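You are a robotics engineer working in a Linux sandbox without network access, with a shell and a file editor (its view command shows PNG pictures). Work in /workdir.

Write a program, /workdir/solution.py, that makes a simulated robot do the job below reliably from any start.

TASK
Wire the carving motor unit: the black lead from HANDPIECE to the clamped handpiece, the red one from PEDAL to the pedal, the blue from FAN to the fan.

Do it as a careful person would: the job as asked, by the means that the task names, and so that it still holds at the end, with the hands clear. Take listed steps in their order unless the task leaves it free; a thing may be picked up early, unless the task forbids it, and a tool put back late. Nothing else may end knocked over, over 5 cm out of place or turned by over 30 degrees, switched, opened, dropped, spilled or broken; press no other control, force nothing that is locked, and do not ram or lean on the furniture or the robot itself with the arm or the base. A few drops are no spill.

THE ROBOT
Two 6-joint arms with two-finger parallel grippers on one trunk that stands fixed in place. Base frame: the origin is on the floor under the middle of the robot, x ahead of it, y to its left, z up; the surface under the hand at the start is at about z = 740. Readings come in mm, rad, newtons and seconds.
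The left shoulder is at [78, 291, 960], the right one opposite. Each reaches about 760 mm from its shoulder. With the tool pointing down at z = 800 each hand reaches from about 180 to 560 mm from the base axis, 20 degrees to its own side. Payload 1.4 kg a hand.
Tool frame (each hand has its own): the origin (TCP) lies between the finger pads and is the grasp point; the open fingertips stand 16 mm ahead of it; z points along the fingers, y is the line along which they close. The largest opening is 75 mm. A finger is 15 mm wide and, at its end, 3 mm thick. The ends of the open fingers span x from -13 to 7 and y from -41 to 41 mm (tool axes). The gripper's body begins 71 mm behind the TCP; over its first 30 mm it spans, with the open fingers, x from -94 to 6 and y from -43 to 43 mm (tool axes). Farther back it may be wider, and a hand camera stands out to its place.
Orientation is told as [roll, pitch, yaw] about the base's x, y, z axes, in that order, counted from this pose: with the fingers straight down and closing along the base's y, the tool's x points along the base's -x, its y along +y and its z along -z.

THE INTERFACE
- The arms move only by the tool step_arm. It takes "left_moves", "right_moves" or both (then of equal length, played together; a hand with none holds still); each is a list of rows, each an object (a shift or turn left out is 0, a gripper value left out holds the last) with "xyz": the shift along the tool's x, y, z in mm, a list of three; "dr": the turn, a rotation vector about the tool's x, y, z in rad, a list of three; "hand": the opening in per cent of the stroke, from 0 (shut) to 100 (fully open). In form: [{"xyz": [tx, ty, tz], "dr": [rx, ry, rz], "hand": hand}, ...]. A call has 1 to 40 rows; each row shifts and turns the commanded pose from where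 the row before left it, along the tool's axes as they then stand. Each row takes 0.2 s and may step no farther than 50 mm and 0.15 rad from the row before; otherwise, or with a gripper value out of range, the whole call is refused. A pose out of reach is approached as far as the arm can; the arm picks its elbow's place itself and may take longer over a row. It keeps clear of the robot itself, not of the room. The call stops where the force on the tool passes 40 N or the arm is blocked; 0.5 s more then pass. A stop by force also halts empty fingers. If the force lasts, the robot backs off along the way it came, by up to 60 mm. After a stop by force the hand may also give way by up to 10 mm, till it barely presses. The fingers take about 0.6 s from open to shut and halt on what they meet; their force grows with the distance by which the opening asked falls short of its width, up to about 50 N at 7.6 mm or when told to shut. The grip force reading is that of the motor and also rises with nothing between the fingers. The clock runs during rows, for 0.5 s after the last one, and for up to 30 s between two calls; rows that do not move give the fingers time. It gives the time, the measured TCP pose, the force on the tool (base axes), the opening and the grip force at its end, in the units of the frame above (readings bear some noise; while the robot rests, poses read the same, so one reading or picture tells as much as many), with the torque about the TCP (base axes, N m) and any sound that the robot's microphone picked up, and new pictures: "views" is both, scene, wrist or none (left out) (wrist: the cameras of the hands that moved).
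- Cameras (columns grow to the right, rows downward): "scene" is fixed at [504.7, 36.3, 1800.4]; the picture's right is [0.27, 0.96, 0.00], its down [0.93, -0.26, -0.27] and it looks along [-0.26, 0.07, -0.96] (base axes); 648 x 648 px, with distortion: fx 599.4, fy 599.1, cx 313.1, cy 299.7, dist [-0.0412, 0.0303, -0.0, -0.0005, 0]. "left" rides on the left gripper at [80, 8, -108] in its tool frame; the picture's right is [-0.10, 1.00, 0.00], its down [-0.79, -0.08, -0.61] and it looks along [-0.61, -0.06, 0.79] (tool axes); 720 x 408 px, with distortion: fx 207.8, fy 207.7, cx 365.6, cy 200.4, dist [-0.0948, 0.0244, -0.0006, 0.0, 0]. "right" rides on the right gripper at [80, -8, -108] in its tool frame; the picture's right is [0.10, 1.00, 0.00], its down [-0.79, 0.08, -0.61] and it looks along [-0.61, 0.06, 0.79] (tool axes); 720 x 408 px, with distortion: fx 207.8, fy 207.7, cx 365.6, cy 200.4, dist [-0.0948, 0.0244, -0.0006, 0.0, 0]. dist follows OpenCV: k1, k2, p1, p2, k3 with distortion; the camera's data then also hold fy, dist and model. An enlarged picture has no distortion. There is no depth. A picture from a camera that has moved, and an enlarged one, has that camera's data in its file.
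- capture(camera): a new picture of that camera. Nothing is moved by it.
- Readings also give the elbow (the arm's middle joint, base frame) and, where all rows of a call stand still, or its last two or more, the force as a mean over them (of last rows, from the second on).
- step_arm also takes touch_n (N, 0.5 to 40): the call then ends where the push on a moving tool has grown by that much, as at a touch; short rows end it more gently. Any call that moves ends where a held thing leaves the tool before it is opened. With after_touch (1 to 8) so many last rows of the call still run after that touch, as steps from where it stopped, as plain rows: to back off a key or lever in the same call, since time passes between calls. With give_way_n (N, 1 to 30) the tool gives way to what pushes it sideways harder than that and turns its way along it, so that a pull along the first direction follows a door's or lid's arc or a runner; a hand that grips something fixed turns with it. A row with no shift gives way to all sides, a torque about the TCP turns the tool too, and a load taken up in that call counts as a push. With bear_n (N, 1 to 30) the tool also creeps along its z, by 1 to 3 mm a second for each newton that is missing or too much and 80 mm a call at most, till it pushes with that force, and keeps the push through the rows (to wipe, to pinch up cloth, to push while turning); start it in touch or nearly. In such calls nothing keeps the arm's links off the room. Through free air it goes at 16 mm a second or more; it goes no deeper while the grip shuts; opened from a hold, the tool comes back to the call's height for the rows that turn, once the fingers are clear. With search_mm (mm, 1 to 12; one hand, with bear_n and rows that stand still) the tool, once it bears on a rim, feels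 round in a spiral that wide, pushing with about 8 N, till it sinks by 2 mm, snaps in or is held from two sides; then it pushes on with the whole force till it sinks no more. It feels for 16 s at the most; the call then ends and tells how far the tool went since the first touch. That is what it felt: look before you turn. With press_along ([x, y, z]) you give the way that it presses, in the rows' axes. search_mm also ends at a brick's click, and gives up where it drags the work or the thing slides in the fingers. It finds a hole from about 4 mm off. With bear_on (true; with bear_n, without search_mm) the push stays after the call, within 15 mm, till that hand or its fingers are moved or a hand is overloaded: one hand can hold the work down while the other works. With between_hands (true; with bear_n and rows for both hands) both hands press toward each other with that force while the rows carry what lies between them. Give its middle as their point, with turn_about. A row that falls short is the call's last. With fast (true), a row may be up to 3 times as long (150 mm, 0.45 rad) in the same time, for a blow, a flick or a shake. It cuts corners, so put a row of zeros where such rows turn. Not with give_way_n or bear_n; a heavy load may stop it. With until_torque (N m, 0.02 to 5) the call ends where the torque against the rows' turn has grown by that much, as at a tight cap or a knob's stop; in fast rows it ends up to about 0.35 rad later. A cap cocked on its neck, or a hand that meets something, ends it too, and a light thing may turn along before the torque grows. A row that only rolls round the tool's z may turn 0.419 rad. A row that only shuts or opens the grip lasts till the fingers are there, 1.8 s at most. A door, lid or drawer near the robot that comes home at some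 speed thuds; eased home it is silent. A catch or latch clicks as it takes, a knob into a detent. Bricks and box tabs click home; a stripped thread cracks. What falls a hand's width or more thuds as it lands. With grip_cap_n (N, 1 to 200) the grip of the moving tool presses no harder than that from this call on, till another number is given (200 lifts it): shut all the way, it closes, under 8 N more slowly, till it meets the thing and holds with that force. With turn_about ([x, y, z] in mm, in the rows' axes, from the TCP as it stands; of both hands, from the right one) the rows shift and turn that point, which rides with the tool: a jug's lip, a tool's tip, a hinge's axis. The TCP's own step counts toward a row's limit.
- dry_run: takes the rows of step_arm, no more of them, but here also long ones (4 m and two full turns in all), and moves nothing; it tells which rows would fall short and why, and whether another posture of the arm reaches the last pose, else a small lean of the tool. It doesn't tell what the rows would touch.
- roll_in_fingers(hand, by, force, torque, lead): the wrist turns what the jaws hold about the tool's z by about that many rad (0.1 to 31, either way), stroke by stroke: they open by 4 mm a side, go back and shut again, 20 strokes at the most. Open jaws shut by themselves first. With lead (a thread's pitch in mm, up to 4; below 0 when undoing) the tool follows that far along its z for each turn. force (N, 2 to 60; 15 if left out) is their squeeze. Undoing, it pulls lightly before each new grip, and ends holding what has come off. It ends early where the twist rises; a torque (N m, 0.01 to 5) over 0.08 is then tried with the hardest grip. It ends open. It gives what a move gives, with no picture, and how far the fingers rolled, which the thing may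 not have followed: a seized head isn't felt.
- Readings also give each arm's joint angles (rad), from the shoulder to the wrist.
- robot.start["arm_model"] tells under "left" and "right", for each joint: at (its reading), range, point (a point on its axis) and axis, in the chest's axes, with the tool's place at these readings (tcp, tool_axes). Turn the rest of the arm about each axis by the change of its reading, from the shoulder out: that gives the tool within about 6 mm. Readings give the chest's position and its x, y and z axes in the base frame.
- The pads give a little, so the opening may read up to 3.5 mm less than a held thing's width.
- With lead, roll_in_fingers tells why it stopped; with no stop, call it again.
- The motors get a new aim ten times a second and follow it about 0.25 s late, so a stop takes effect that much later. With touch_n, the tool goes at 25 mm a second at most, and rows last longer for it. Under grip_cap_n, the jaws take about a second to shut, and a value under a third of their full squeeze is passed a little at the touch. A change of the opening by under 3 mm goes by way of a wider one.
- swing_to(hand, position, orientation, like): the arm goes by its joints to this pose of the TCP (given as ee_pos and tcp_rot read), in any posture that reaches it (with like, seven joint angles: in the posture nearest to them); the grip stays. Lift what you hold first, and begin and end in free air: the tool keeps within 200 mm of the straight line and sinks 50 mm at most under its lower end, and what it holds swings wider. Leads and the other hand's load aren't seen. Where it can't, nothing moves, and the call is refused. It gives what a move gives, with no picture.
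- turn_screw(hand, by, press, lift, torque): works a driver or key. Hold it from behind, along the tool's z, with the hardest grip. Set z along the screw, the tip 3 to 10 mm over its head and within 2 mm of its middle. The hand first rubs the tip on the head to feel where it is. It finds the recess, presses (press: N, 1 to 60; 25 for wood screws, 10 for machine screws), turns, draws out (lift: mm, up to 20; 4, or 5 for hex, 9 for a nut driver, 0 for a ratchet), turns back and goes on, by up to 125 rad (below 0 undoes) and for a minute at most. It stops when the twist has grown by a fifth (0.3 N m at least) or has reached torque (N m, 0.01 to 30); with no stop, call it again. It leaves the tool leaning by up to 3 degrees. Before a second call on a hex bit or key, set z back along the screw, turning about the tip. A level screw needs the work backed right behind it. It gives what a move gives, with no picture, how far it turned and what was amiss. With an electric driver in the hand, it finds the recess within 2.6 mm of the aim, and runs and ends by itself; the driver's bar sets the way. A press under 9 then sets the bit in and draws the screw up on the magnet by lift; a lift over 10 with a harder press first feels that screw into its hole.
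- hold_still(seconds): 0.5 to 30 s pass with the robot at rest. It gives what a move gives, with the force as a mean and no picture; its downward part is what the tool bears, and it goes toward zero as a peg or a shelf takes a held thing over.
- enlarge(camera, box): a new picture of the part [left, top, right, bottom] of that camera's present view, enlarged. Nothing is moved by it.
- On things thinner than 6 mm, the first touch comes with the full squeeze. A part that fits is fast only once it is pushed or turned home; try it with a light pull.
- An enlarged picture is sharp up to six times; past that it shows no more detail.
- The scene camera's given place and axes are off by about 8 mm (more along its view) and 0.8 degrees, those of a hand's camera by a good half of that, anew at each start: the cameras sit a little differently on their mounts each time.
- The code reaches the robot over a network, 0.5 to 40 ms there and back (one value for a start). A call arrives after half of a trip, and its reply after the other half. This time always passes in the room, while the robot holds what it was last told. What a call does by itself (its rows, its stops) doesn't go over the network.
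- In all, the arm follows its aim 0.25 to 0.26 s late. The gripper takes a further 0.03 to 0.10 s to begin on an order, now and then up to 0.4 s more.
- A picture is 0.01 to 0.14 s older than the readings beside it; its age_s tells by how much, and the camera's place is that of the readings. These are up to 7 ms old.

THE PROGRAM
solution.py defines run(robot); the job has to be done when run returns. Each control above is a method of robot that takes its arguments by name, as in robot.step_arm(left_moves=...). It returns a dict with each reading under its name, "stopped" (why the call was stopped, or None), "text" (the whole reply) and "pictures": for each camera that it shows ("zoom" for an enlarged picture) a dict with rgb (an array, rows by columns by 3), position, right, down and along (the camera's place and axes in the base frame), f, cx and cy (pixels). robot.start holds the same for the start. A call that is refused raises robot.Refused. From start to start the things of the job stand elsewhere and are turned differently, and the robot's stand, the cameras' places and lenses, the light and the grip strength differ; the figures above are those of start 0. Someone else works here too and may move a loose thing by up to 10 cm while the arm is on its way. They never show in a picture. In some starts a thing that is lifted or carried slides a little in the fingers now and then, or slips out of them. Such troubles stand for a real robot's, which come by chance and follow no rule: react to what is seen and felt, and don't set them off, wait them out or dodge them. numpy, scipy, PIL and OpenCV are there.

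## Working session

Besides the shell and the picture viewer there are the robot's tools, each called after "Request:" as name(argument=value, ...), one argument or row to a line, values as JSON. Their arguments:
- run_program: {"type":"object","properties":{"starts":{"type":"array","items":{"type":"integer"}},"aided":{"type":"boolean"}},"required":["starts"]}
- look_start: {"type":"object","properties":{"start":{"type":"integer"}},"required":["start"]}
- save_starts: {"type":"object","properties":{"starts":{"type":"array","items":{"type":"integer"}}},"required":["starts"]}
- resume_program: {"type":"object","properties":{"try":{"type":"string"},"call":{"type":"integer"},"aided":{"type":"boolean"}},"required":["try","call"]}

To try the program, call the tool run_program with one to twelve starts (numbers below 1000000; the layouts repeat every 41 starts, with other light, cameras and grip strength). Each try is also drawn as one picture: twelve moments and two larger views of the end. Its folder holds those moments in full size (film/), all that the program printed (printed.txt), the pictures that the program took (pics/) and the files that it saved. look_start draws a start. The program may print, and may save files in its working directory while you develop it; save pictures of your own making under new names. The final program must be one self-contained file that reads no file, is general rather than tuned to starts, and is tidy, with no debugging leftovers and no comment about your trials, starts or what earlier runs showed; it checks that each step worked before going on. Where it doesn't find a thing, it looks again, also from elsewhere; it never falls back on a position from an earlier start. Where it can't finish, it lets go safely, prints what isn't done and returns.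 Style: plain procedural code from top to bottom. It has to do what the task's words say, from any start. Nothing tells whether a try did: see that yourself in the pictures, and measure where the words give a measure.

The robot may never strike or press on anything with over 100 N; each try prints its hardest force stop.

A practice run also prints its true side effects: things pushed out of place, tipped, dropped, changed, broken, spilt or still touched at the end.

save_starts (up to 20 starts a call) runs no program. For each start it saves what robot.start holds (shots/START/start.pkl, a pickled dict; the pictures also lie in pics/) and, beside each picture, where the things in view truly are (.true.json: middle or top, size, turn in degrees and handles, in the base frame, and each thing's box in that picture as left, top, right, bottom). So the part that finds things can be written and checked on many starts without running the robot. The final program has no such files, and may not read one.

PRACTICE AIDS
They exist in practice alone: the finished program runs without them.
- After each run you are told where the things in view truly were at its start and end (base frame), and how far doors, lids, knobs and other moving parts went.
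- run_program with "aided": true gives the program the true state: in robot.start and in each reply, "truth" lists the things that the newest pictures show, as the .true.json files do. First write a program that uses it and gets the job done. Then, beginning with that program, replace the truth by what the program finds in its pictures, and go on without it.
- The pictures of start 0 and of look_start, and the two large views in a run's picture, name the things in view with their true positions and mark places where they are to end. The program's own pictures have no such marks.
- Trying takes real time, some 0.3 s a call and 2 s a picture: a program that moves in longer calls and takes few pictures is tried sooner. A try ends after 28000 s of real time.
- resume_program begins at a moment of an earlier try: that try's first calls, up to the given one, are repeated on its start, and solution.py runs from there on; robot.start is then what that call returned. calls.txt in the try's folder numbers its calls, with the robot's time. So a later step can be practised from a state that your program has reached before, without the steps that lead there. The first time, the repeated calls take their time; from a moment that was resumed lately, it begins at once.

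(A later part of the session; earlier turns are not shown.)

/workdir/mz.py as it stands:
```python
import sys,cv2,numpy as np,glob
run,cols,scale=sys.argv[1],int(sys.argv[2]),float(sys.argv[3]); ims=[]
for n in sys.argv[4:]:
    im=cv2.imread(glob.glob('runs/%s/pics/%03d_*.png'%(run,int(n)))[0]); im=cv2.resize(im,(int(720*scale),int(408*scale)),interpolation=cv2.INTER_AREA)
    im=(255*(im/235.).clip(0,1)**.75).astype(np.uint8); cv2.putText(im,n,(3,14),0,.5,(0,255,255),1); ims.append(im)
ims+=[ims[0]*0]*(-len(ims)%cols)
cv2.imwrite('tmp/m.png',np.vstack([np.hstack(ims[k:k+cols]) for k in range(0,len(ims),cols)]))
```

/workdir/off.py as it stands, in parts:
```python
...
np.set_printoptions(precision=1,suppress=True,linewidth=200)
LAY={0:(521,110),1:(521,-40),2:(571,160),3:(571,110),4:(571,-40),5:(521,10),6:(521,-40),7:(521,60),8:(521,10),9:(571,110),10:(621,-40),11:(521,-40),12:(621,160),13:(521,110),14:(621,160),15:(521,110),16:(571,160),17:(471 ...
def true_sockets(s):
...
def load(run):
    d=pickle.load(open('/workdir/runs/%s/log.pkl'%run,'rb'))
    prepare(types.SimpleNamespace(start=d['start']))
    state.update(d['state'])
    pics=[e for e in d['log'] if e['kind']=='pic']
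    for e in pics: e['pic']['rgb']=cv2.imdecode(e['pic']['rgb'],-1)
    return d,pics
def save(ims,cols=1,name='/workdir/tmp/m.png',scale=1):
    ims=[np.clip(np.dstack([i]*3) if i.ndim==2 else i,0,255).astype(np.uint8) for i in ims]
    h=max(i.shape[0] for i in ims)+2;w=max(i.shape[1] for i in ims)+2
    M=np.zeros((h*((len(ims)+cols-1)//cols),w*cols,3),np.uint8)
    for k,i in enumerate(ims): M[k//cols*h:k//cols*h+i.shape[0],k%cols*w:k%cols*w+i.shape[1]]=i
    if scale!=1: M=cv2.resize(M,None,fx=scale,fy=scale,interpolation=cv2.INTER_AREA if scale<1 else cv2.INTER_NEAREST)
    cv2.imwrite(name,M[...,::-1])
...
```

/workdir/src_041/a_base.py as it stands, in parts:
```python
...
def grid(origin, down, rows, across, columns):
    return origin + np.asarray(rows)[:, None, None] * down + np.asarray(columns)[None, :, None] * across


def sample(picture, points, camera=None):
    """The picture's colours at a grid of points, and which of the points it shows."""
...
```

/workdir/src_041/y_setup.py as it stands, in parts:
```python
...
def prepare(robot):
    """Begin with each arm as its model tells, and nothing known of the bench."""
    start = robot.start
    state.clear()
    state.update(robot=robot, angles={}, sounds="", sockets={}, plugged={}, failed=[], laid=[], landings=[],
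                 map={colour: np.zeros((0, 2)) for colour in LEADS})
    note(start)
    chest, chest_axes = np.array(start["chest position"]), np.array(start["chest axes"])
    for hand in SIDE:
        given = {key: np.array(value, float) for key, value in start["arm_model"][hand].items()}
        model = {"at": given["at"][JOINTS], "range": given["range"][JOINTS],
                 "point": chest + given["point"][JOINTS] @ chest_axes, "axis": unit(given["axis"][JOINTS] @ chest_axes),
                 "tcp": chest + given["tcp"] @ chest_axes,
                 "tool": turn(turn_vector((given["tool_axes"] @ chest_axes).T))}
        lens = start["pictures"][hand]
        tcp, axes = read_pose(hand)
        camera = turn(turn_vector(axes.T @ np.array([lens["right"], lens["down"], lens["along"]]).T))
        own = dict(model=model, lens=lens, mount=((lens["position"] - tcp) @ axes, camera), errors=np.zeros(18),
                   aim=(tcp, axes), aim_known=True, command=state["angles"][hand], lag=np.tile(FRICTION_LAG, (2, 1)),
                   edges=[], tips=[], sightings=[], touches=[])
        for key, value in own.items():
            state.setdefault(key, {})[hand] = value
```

View /workdir/tmp/m.png

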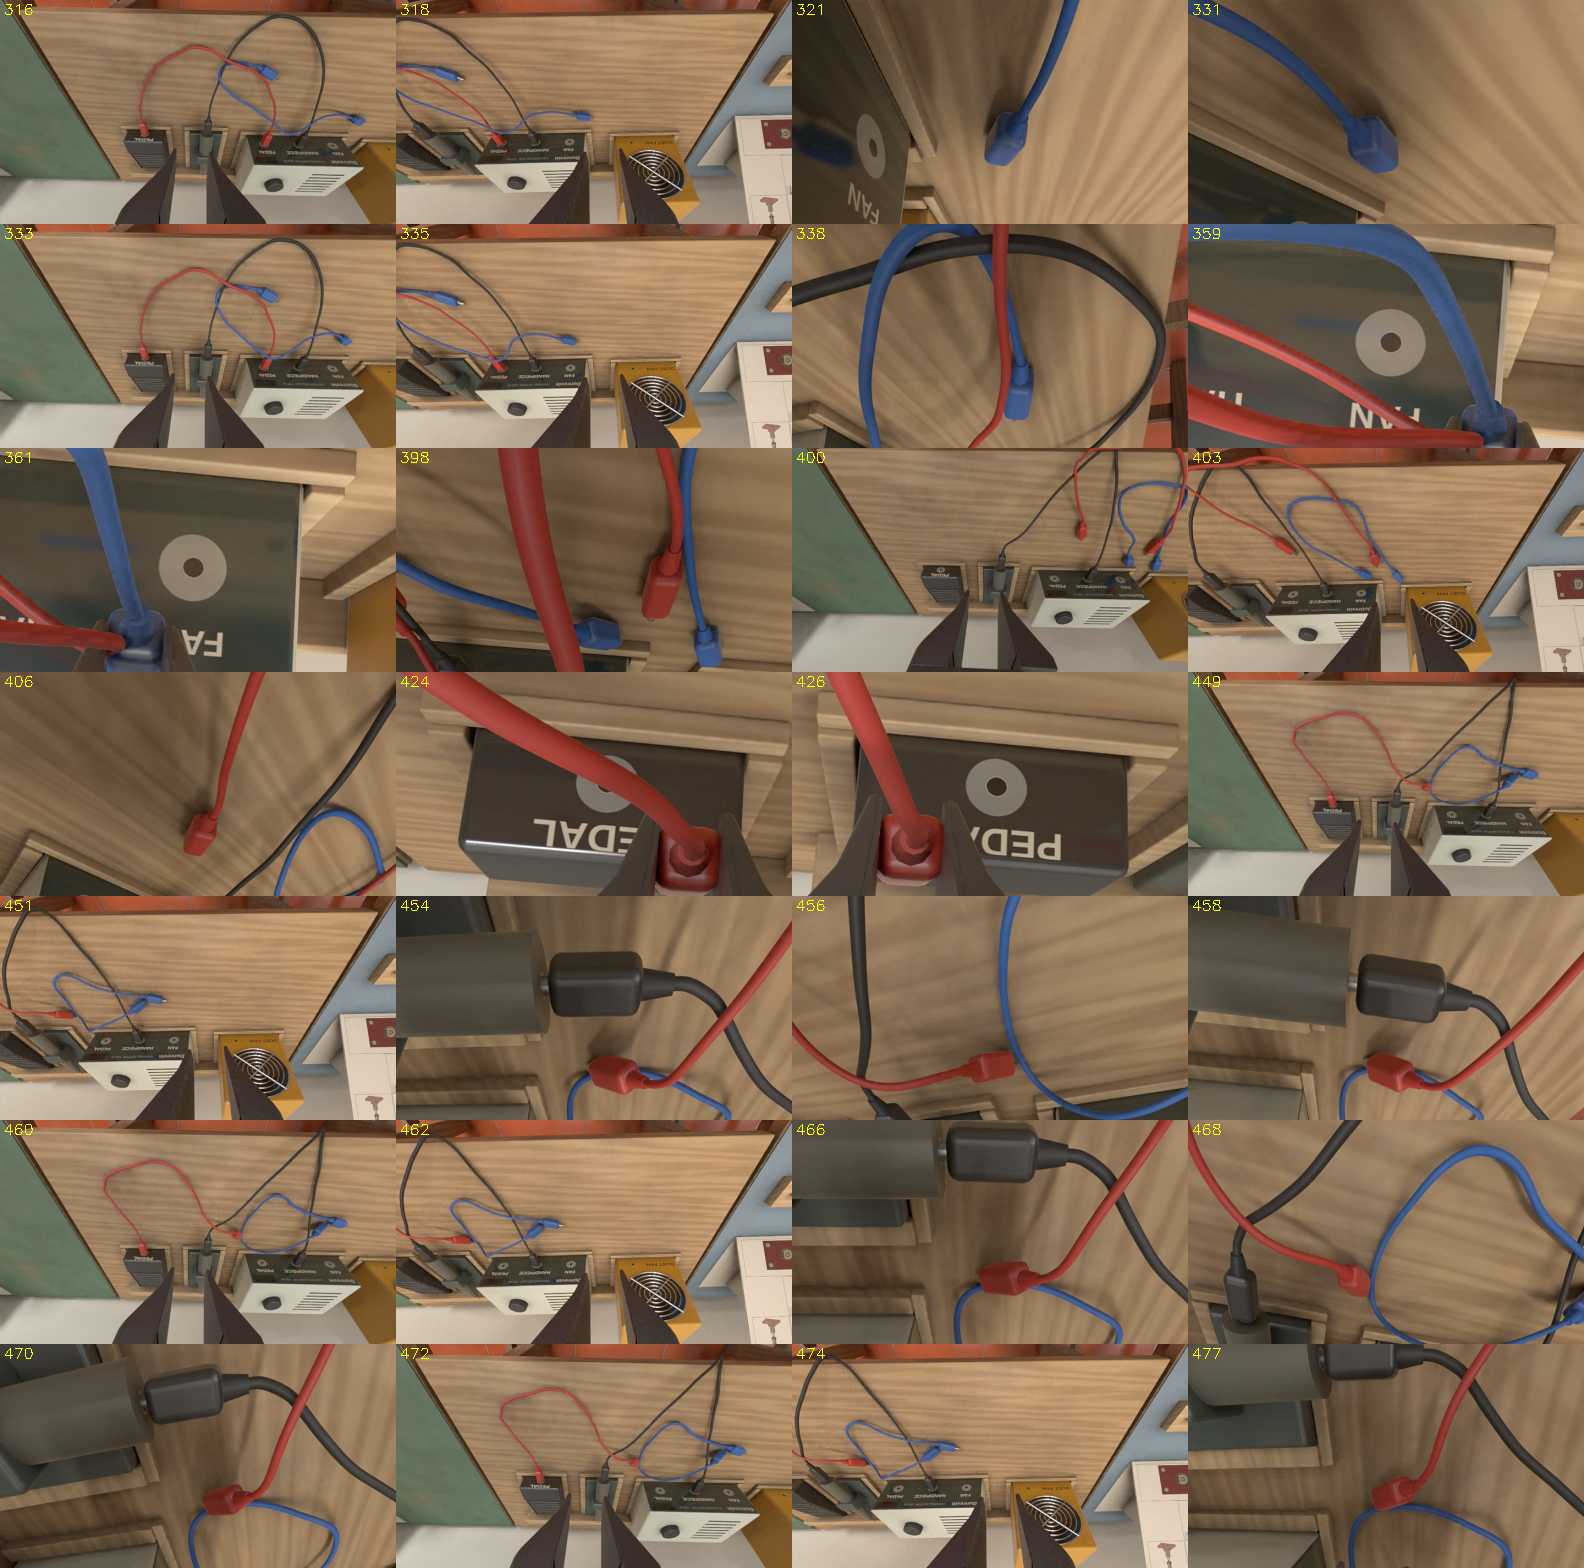

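```bash
cd /workdir && python mz.py 041_start40 5 0.44 479 481 496 498 555 558 561 563 573 575 591 593 597 600 614 616 672 675 678 687 689 698 700 702 704 710 712 730 732 741 743 753 755 757 759 876 878 880 883 889 891 905 907 927 929 932 957 959 962 971 973 1105 1107 1110 1123
```

```text
(no output)
```

View /workdir/tmp/m.png

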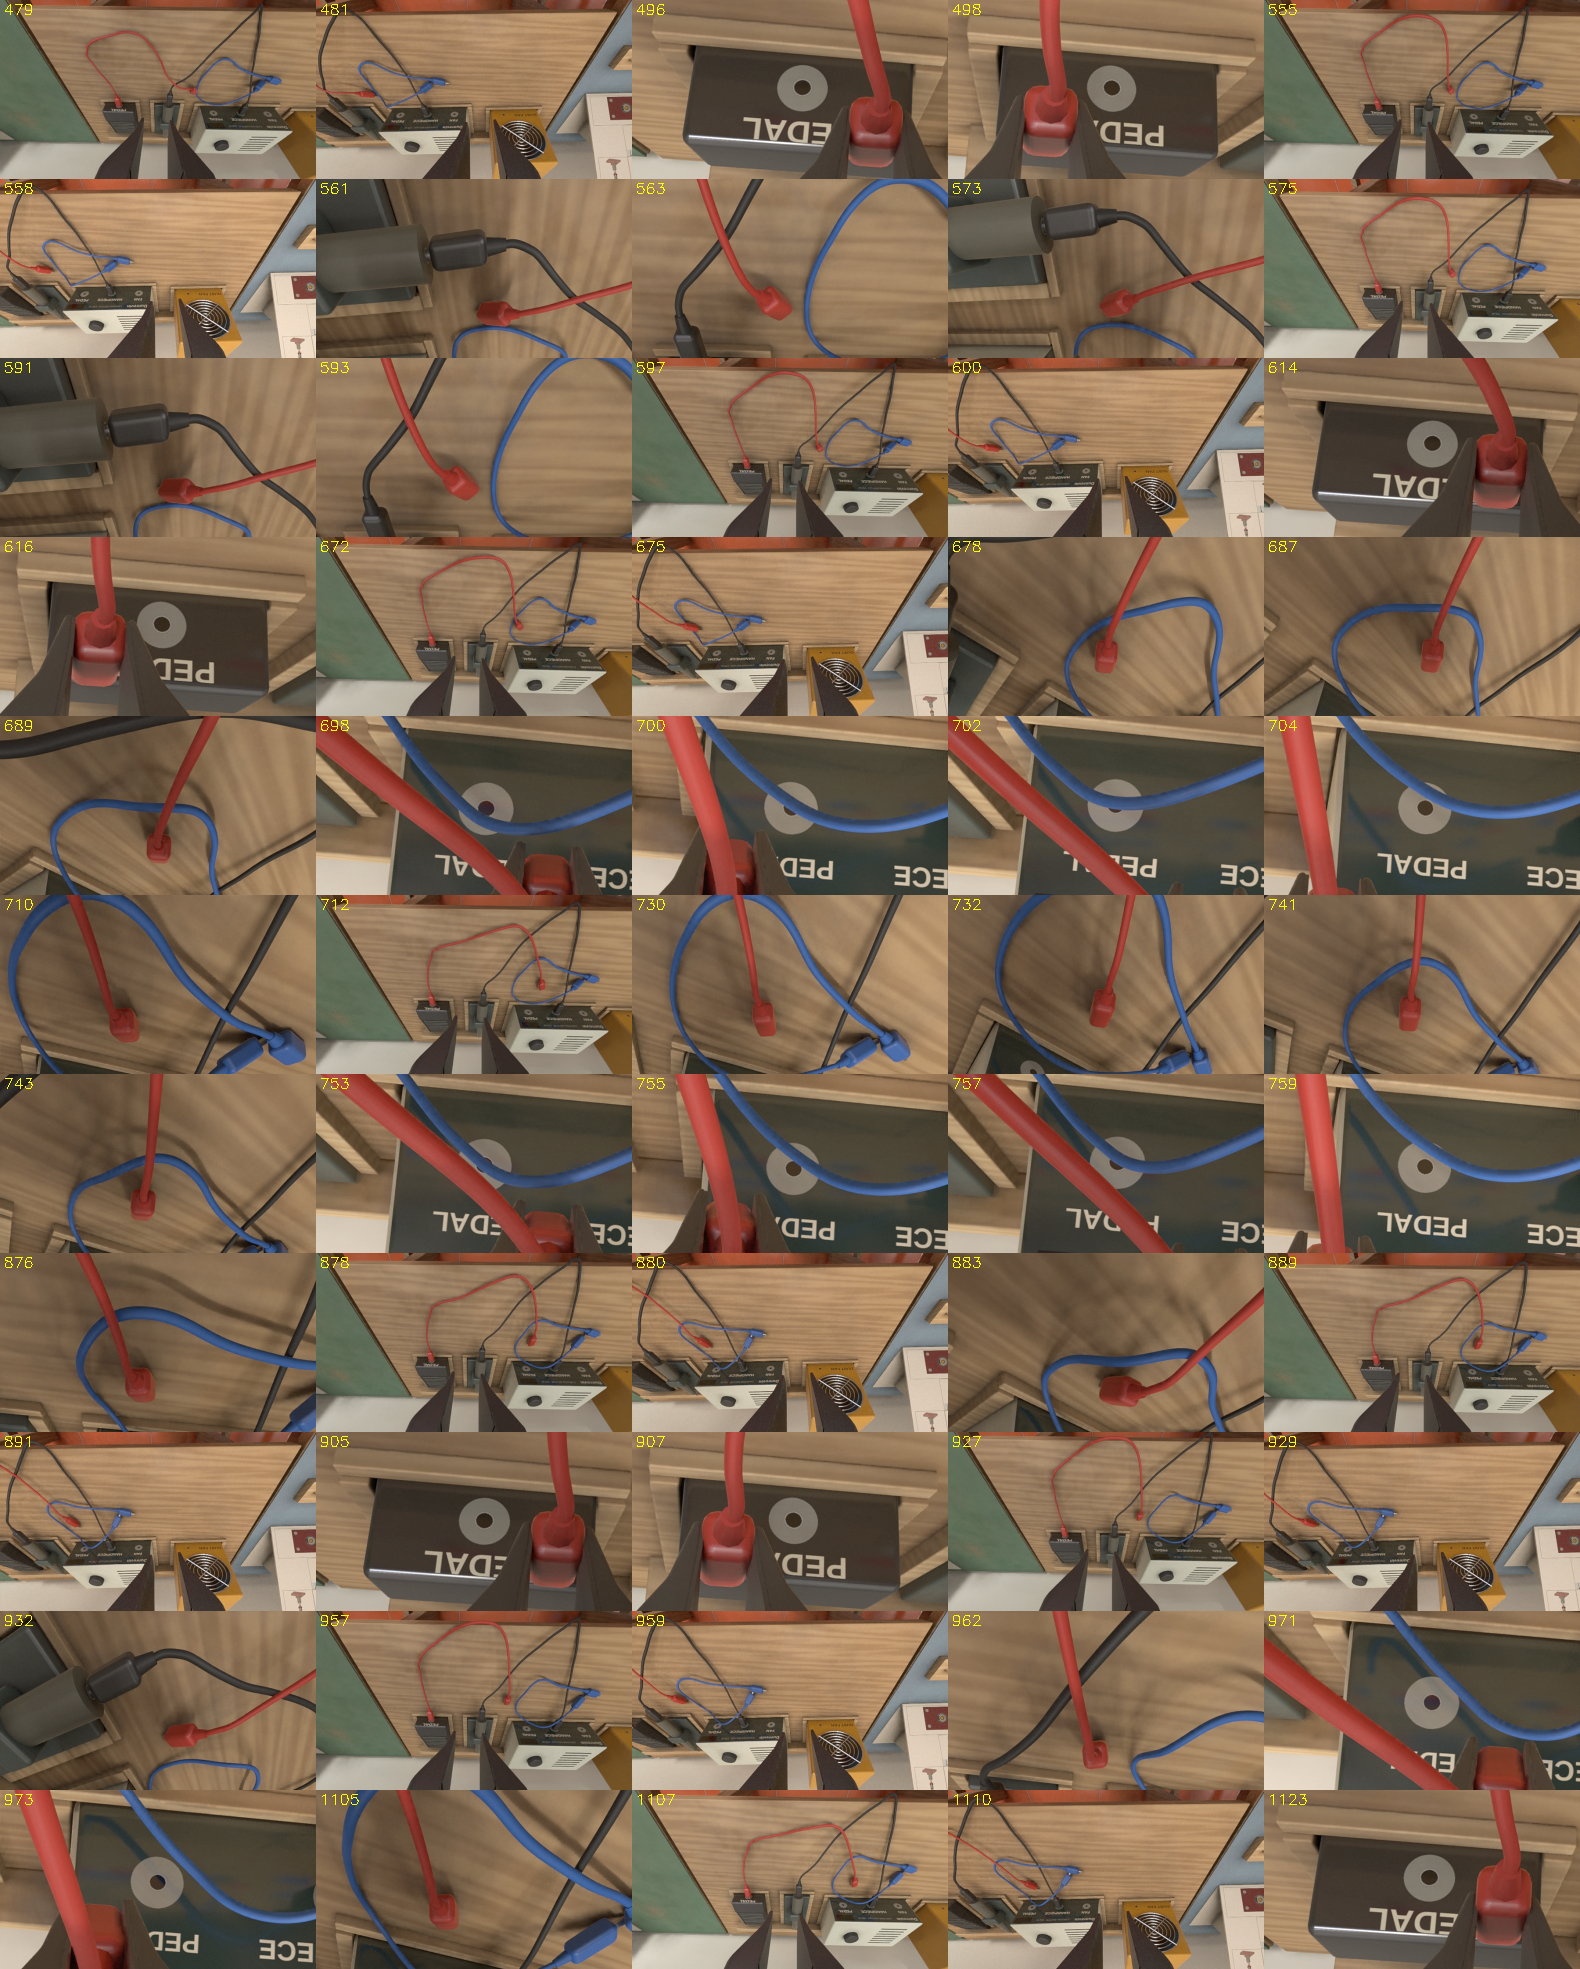

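```bash
cd /workdir && cat > mapsof.py <<'E'
# montage of all pictures after the survey in an unaided run (skipping the second of each pair)
import sys,glob,json,os,subprocess
run=sys.argv[1]; lo,hi=int(sys.argv[2]),int(sys.argv[3]); ns=sorted(int(os.path.basename(f).split('_')[0]) for f in glob.glob('runs/%s/pics/*_zoom.png'%run))
ns=[n for n in ns if lo<=n<=hi]; print(len(ns))
subprocess.run(['python','mz.py',run,sys.argv[4],sys.argv[5]]+[str(n) for n in ns])
E
python mapsof.py 041_start32 47 2000 6 0.4
```

```text
57
```

View /workdir/tmp/m.png

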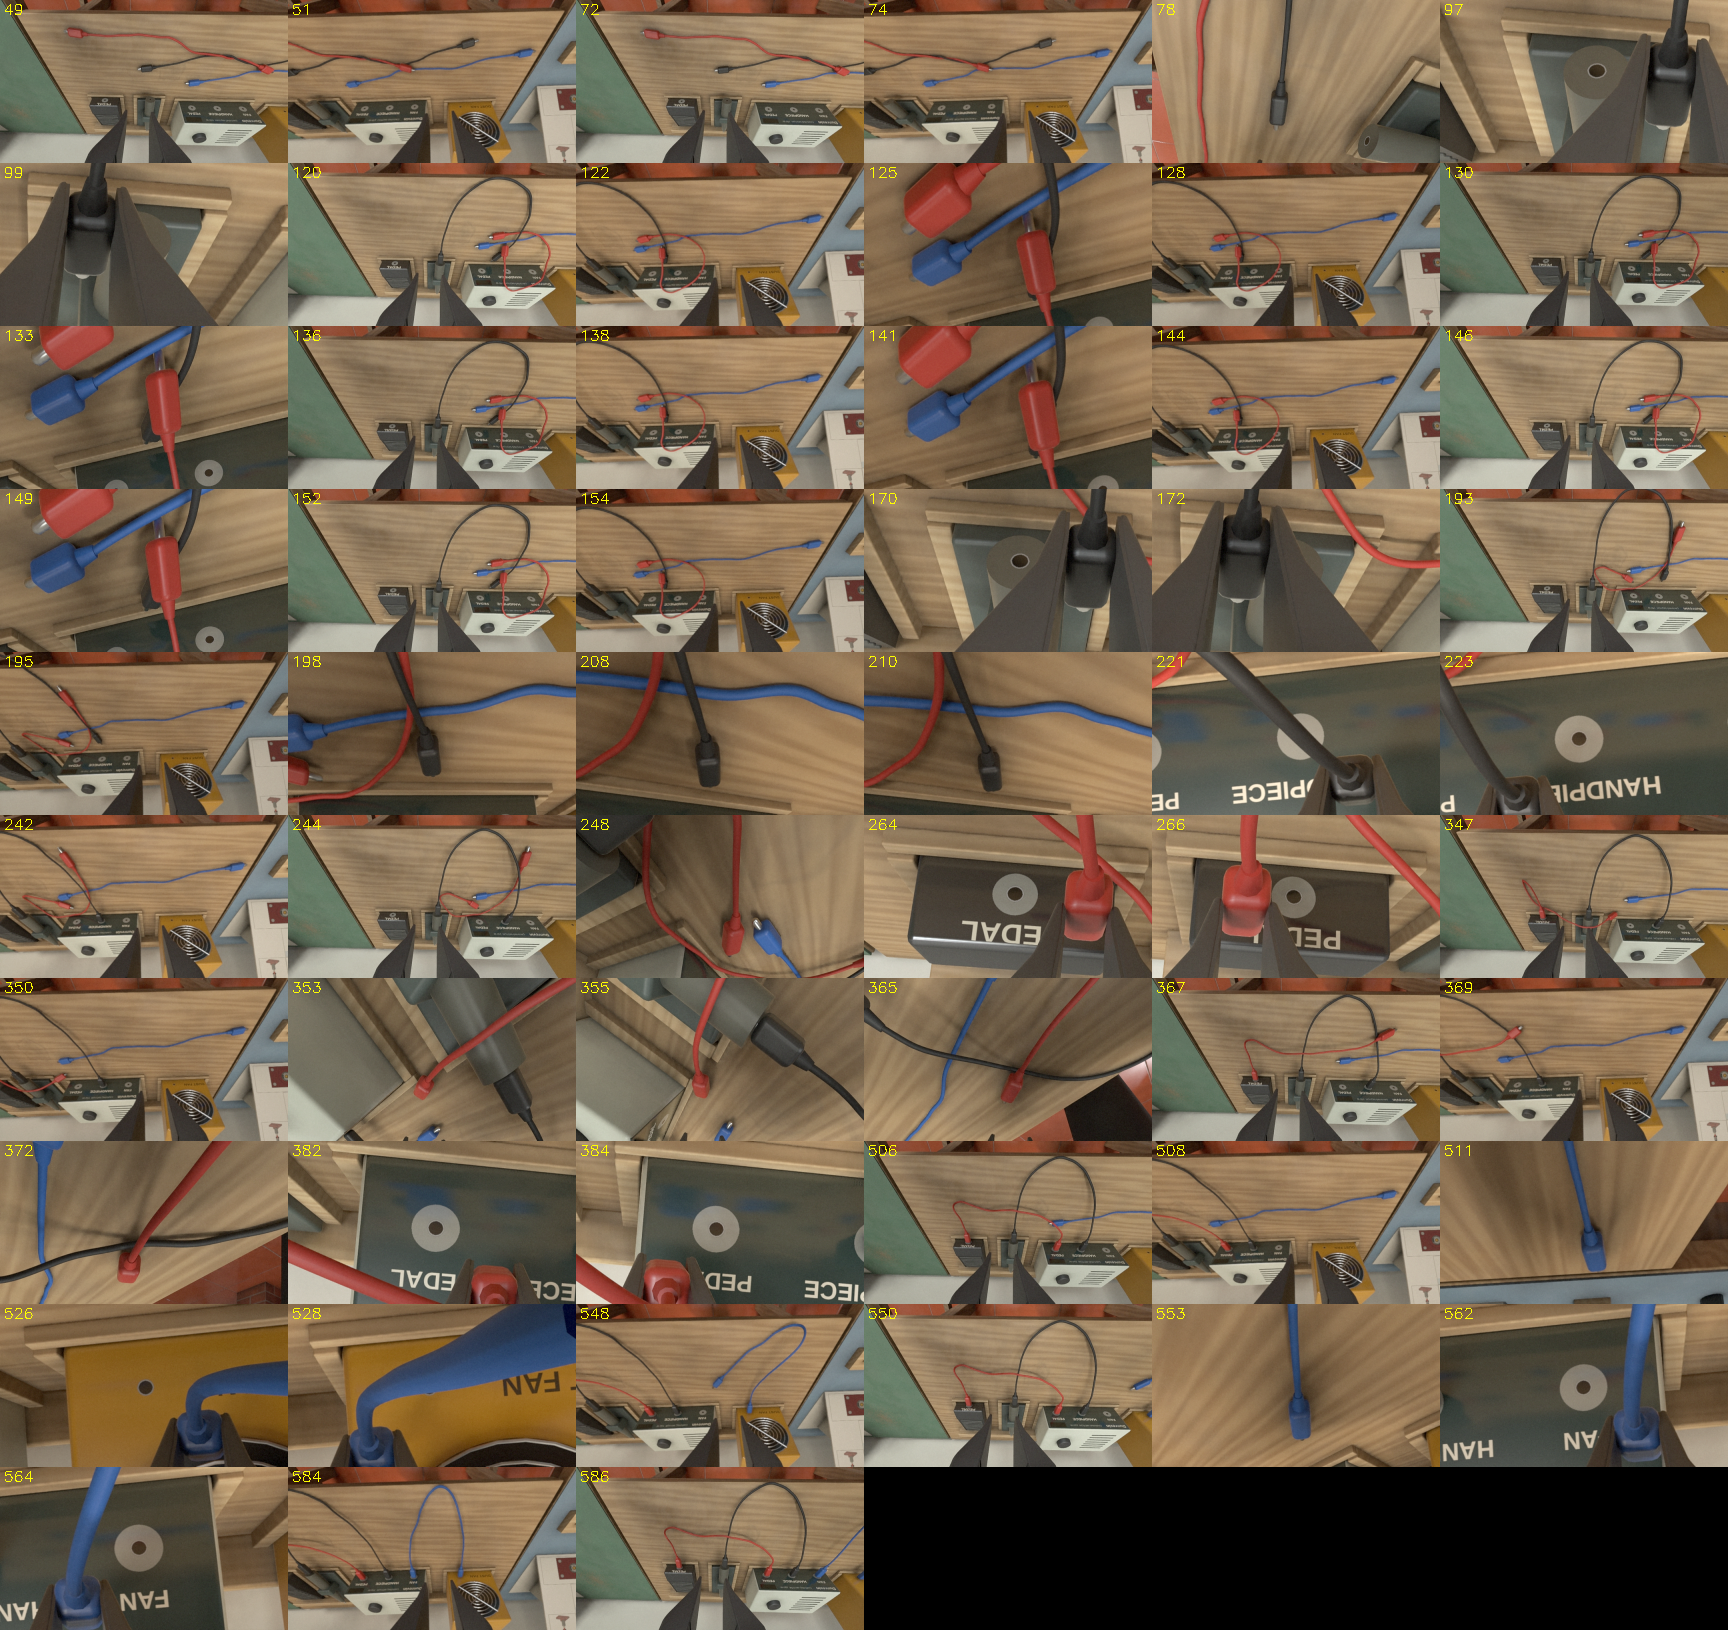

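```bash
cd /workdir && python mapsof.py 041_start37 47 2000 6 0.4
```

```text
42
```

View /workdir/tmp/m.png

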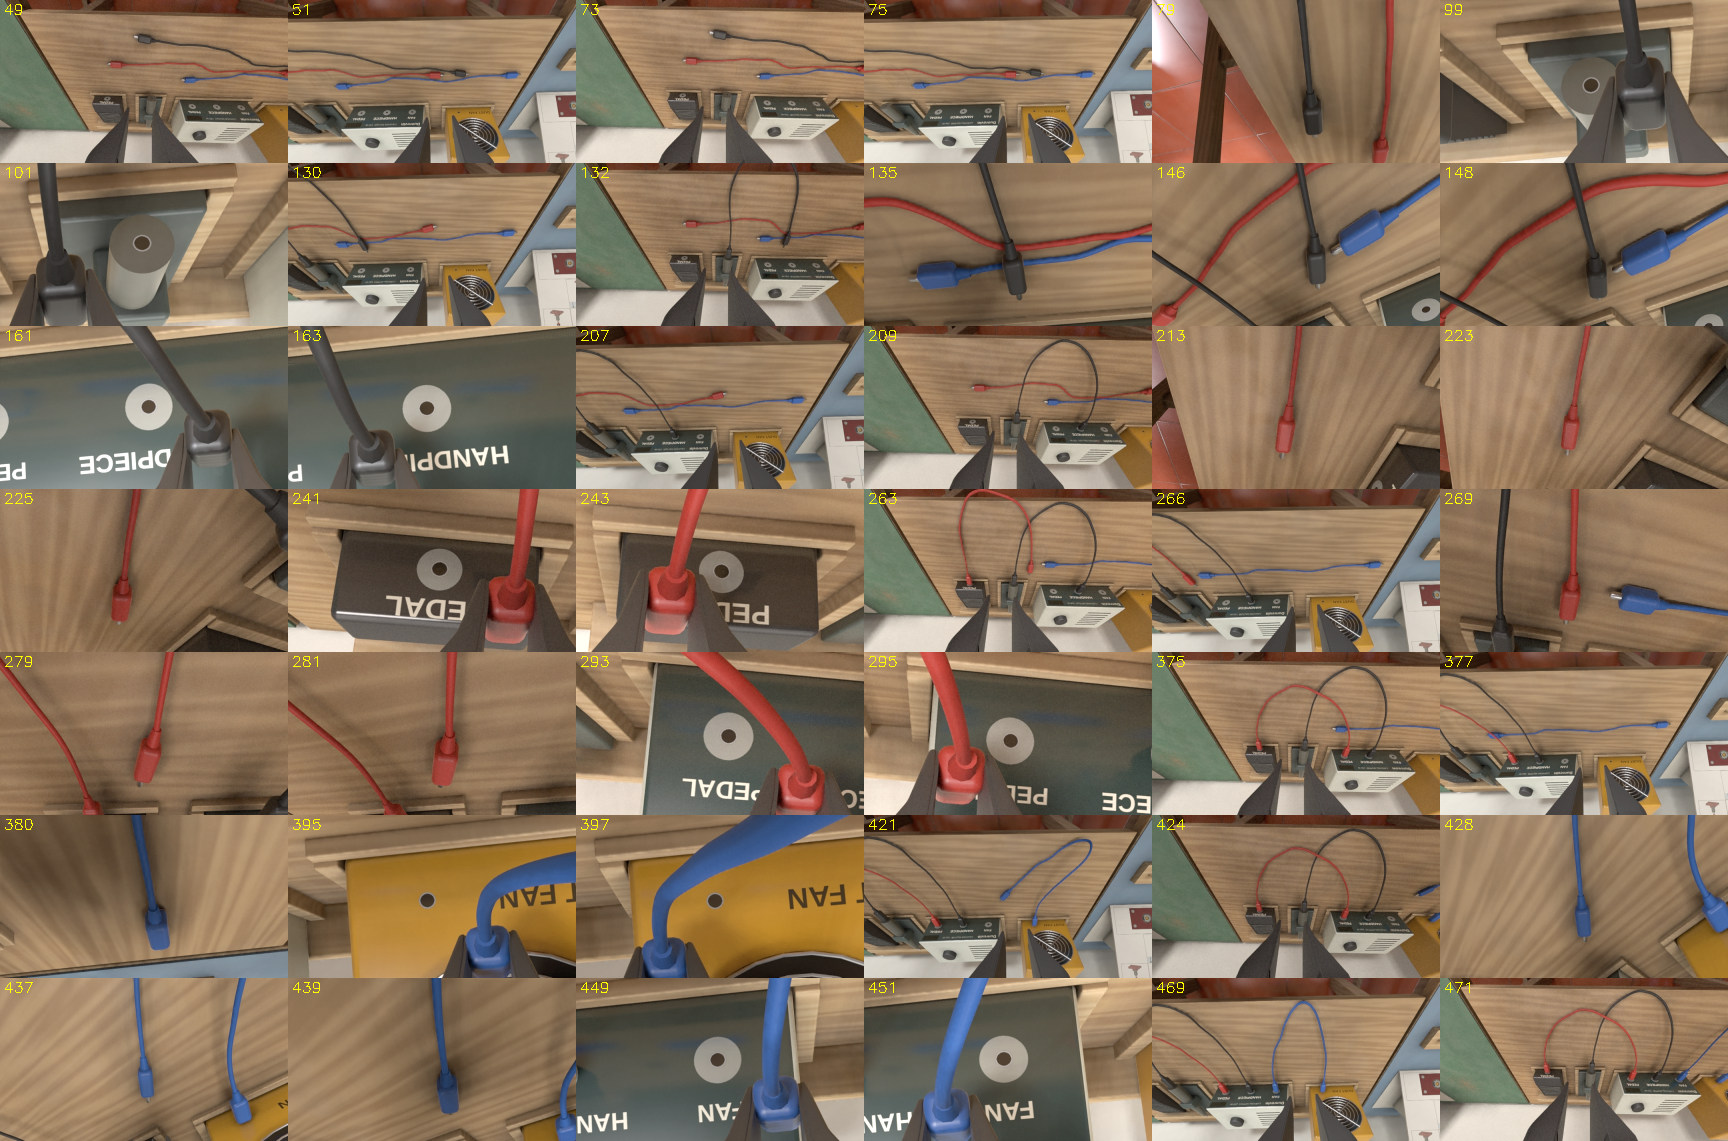

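```bash
cd /workdir && python - <<'E'
s=open('off.py').read().replace("31:(571,10)}","31:(571,10),32:(521,60),33:(621,-40),34:(571,60),35:(571,60),36:(471,10),37:(521,60),38:(621,10),39:(521,10),40:(571,-40)}")
open('off.py','w').write(s)
E
ls -d runs/0[34]*/log.pkl | cut -d/ -f2 | tr '\n' ' '
cat > t60.py <<'E'
import pickle,glob,sys,numpy as np
np.set_printoptions(precision=0,suppress=True,linewidth=200)
tot=0;st=0
for f in sorted(sum([glob.glob('runs/%s*/log.pkl'%p) for p in sys.argv[1:]],[])):
    d=pickle.load(open(f,'rb')); C=[e for e in d['log'] if e['kind']=='call']
    for i,e in enumerate(C):
        if 'hoist' in e['stack'] and e['name']=='hold_still': tot+=1
        if e['name']=='step_arm' and e['reply']['stopped'] and ('hoist' in e['stack'] or 'touch_n' in e['args']):
            h='left' if 'left_moves' in e['args'] else 'right'; st+=1
            print(f.split('/')[1],e['n'],h,'touch' if 'touch_n' in e['args'] else '-',np.array(e['reply'][h+'_ee_pos']),np.array(C[i-1]['reply'][h+'_contact_force']),np.array(e['reply'][h+'_contact_force']),e['reply']['stopped'][:60],e['reply'].get('heard'))
print(tot,st)
E
python t60.py 032 034 035 036 037 038 039 040
```

```text
030_start128 030_start129 030_start140 030_start142 030_start83 030_start86 030_start90 030_start92 030_start94 030_start96 030_start97 030_start98 031_start41 031_start43 031_start44 031_start48 031_start50 031_start52 031_start54 031_start59 031_start84 031_start85 031_start89 031_start91 032_start100 032_start124 032_start127 032_start131 032_start135 032_start82 032_start93 032_start95 034_start28 034_start30 035_start110 035_start112 035_start136 035_start137 035_start138 035_start139 035_start69 035_start71 036_start110 036_start143 036_start144 036_start145 036_start146 036_start147 036_start148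 036_start149 036_start150 036_start152 036_start154 036_start69 037_start164 037_start165 037_start168 037_start170 037_start172 037_start174 037_start176 037_start177 037_start178 037_start181 037_start183 037_start194 040_start168 040_start213 040_start214 040_start215 040_start220 040_start223 040_start225 040_start227 040_start232 040_start234 040_start248 040_start252 179 0
```

```bash
cd /workdir && cat > t61.py <<'E'
import pickle,glob,sys,numpy as np
np.set_printoptions(precision=1,suppress=True,linewidth=200)
R=[]
for f in sorted(sum([glob.glob('runs/%s*/log.pkl'%p) for p in sys.argv[1:]],[])):
    d=pickle.load(open(f,'rb')); C=[e for e in d['log'] if e['kind']=='call']
    for i,e in enumerate(C):
        if e['name']=='step_arm' and 'touch_n' in e['args']:
            h='left' if 'left_moves' in e['args'] else 'right'
            R.append(np.r_[np.array(e['reply'][h+'_contact_force'])-np.array(C[i-1]['reply'][h+'_contact_force']),len(e['args'][h+'_moves']),e['reply']['time']-C[i-1]['reply']['time']])
R=np.array(R); print(len(R)); print(np.percentile(R,[0,5,50,95,100],axis=0)); print(np.percentile(np.linalg.norm(R[:,:3],axis=1),[50,90,99,100]))
E
python t61.py 036 037 040; sed -n 300,330p runs/041_start40/calls.txt
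```

```text
120
[[-6.8 -4.8 -8.7 32.  23.5]
 [-4.9 -3.1 -5.  33.  23.7]
 [-2.3  0.  -2.7 33.  24.3]
 [ 0.   4.   2.2 36.  27. ]
 [ 2.8  6.5  3.8 39.  29.2]]
[ 4.3  6.4  8.2 11.2]
300 603.9 s step_arm
301 605.8 s step_arm
302 606.8 s step_arm
303 607.7 s step_arm
304 608.4 s step_arm
305 609.3 s step_arm
306 610.4 s step_arm
307 612.1 s step_arm
308 619.9 s step_arm
309 620.7 s swing_to
310 629.3 s step_arm
311 633.0 s step_arm
312 641.5 s hold_still
313 647.7 s step_arm
314 652.4 s step_arm
315 655.0 s step_arm
316 655.0 s enlarge
317 656.8 s step_arm
318 656.8 s enlarge
319 660.5 s step_arm
320 663.3 s step_arm
321 665.8 s step_arm
322 668.4 s step_arm
323 669.3 s step_arm
324 671.9 s step_arm
325 674.6 s step_arm
326 677.1 s step_arm
327 679.7 s step_arm
328 680.6 s step_arm
329 683.0 s step_arm
330 685.9 s step_arm
```

```bash
cd /workdir && ls shots | sort -n | tr '\n' ' '; cat > t62.py <<'E'
import cv2,numpy as np,json,glob,pickle
exec(open('off.py').read())
ims=[]
for s in range(41):
    c=[f for k in range(0,20) for f in glob.glob('runs/*_start%d/pics/000_scene.png'%(s+41*k))]
    f=c[-1]; j=json.load(open(f[:-3]+'json')); im=cv2.imread(f)[...,::-1]
    j=j.get('camera',j) if isinstance(j.get('camera'),dict) else j
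    if s==0: print(j.keys())
    pic=dict(rgb=np.ascontiguousarray(im),f=j['f'],fy=j.get('fy',j['f']),cx=j['cx'],cy=j['cy'],dist=np.array(j['dist']))
    x0,y0=LAY[s]
    pts=grid(745*Z,X,np.arange(x0-330,x0-60,1.5),Y,np.arange(y0-440,y0+400,1.5))
    col=sample(pic,pts,(np.array(j['position']),np.array([j['right'],j['down'],j['along']]).T))[0]
    col=np.ascontiguousarray(np.clip(col*170/np.median(col[...,0]),0,255).astype(np.uint8)); cv2.putText(col,str(s),(3,16),0,.6,(255,255,0),2); ims.append(col)
save(ims,4)
E
python t62.py
```

```text
0 1 2 3 4 5 6 7 8 9 10 11 12 13 14 15 16 17 18 19 205 206 207 208 209 210 211 212 213 214 215 216 217 218 219 220 221 222 223 224 225 226 227 228 229 230 231 232 233 234 235 236 246 247 248 249 250 251 252 253 dict_keys(['position', 'right', 'down', 'along', 'f', 'cx', 'cy', 'fy', 'dist', 'model', 'age_s'])
```

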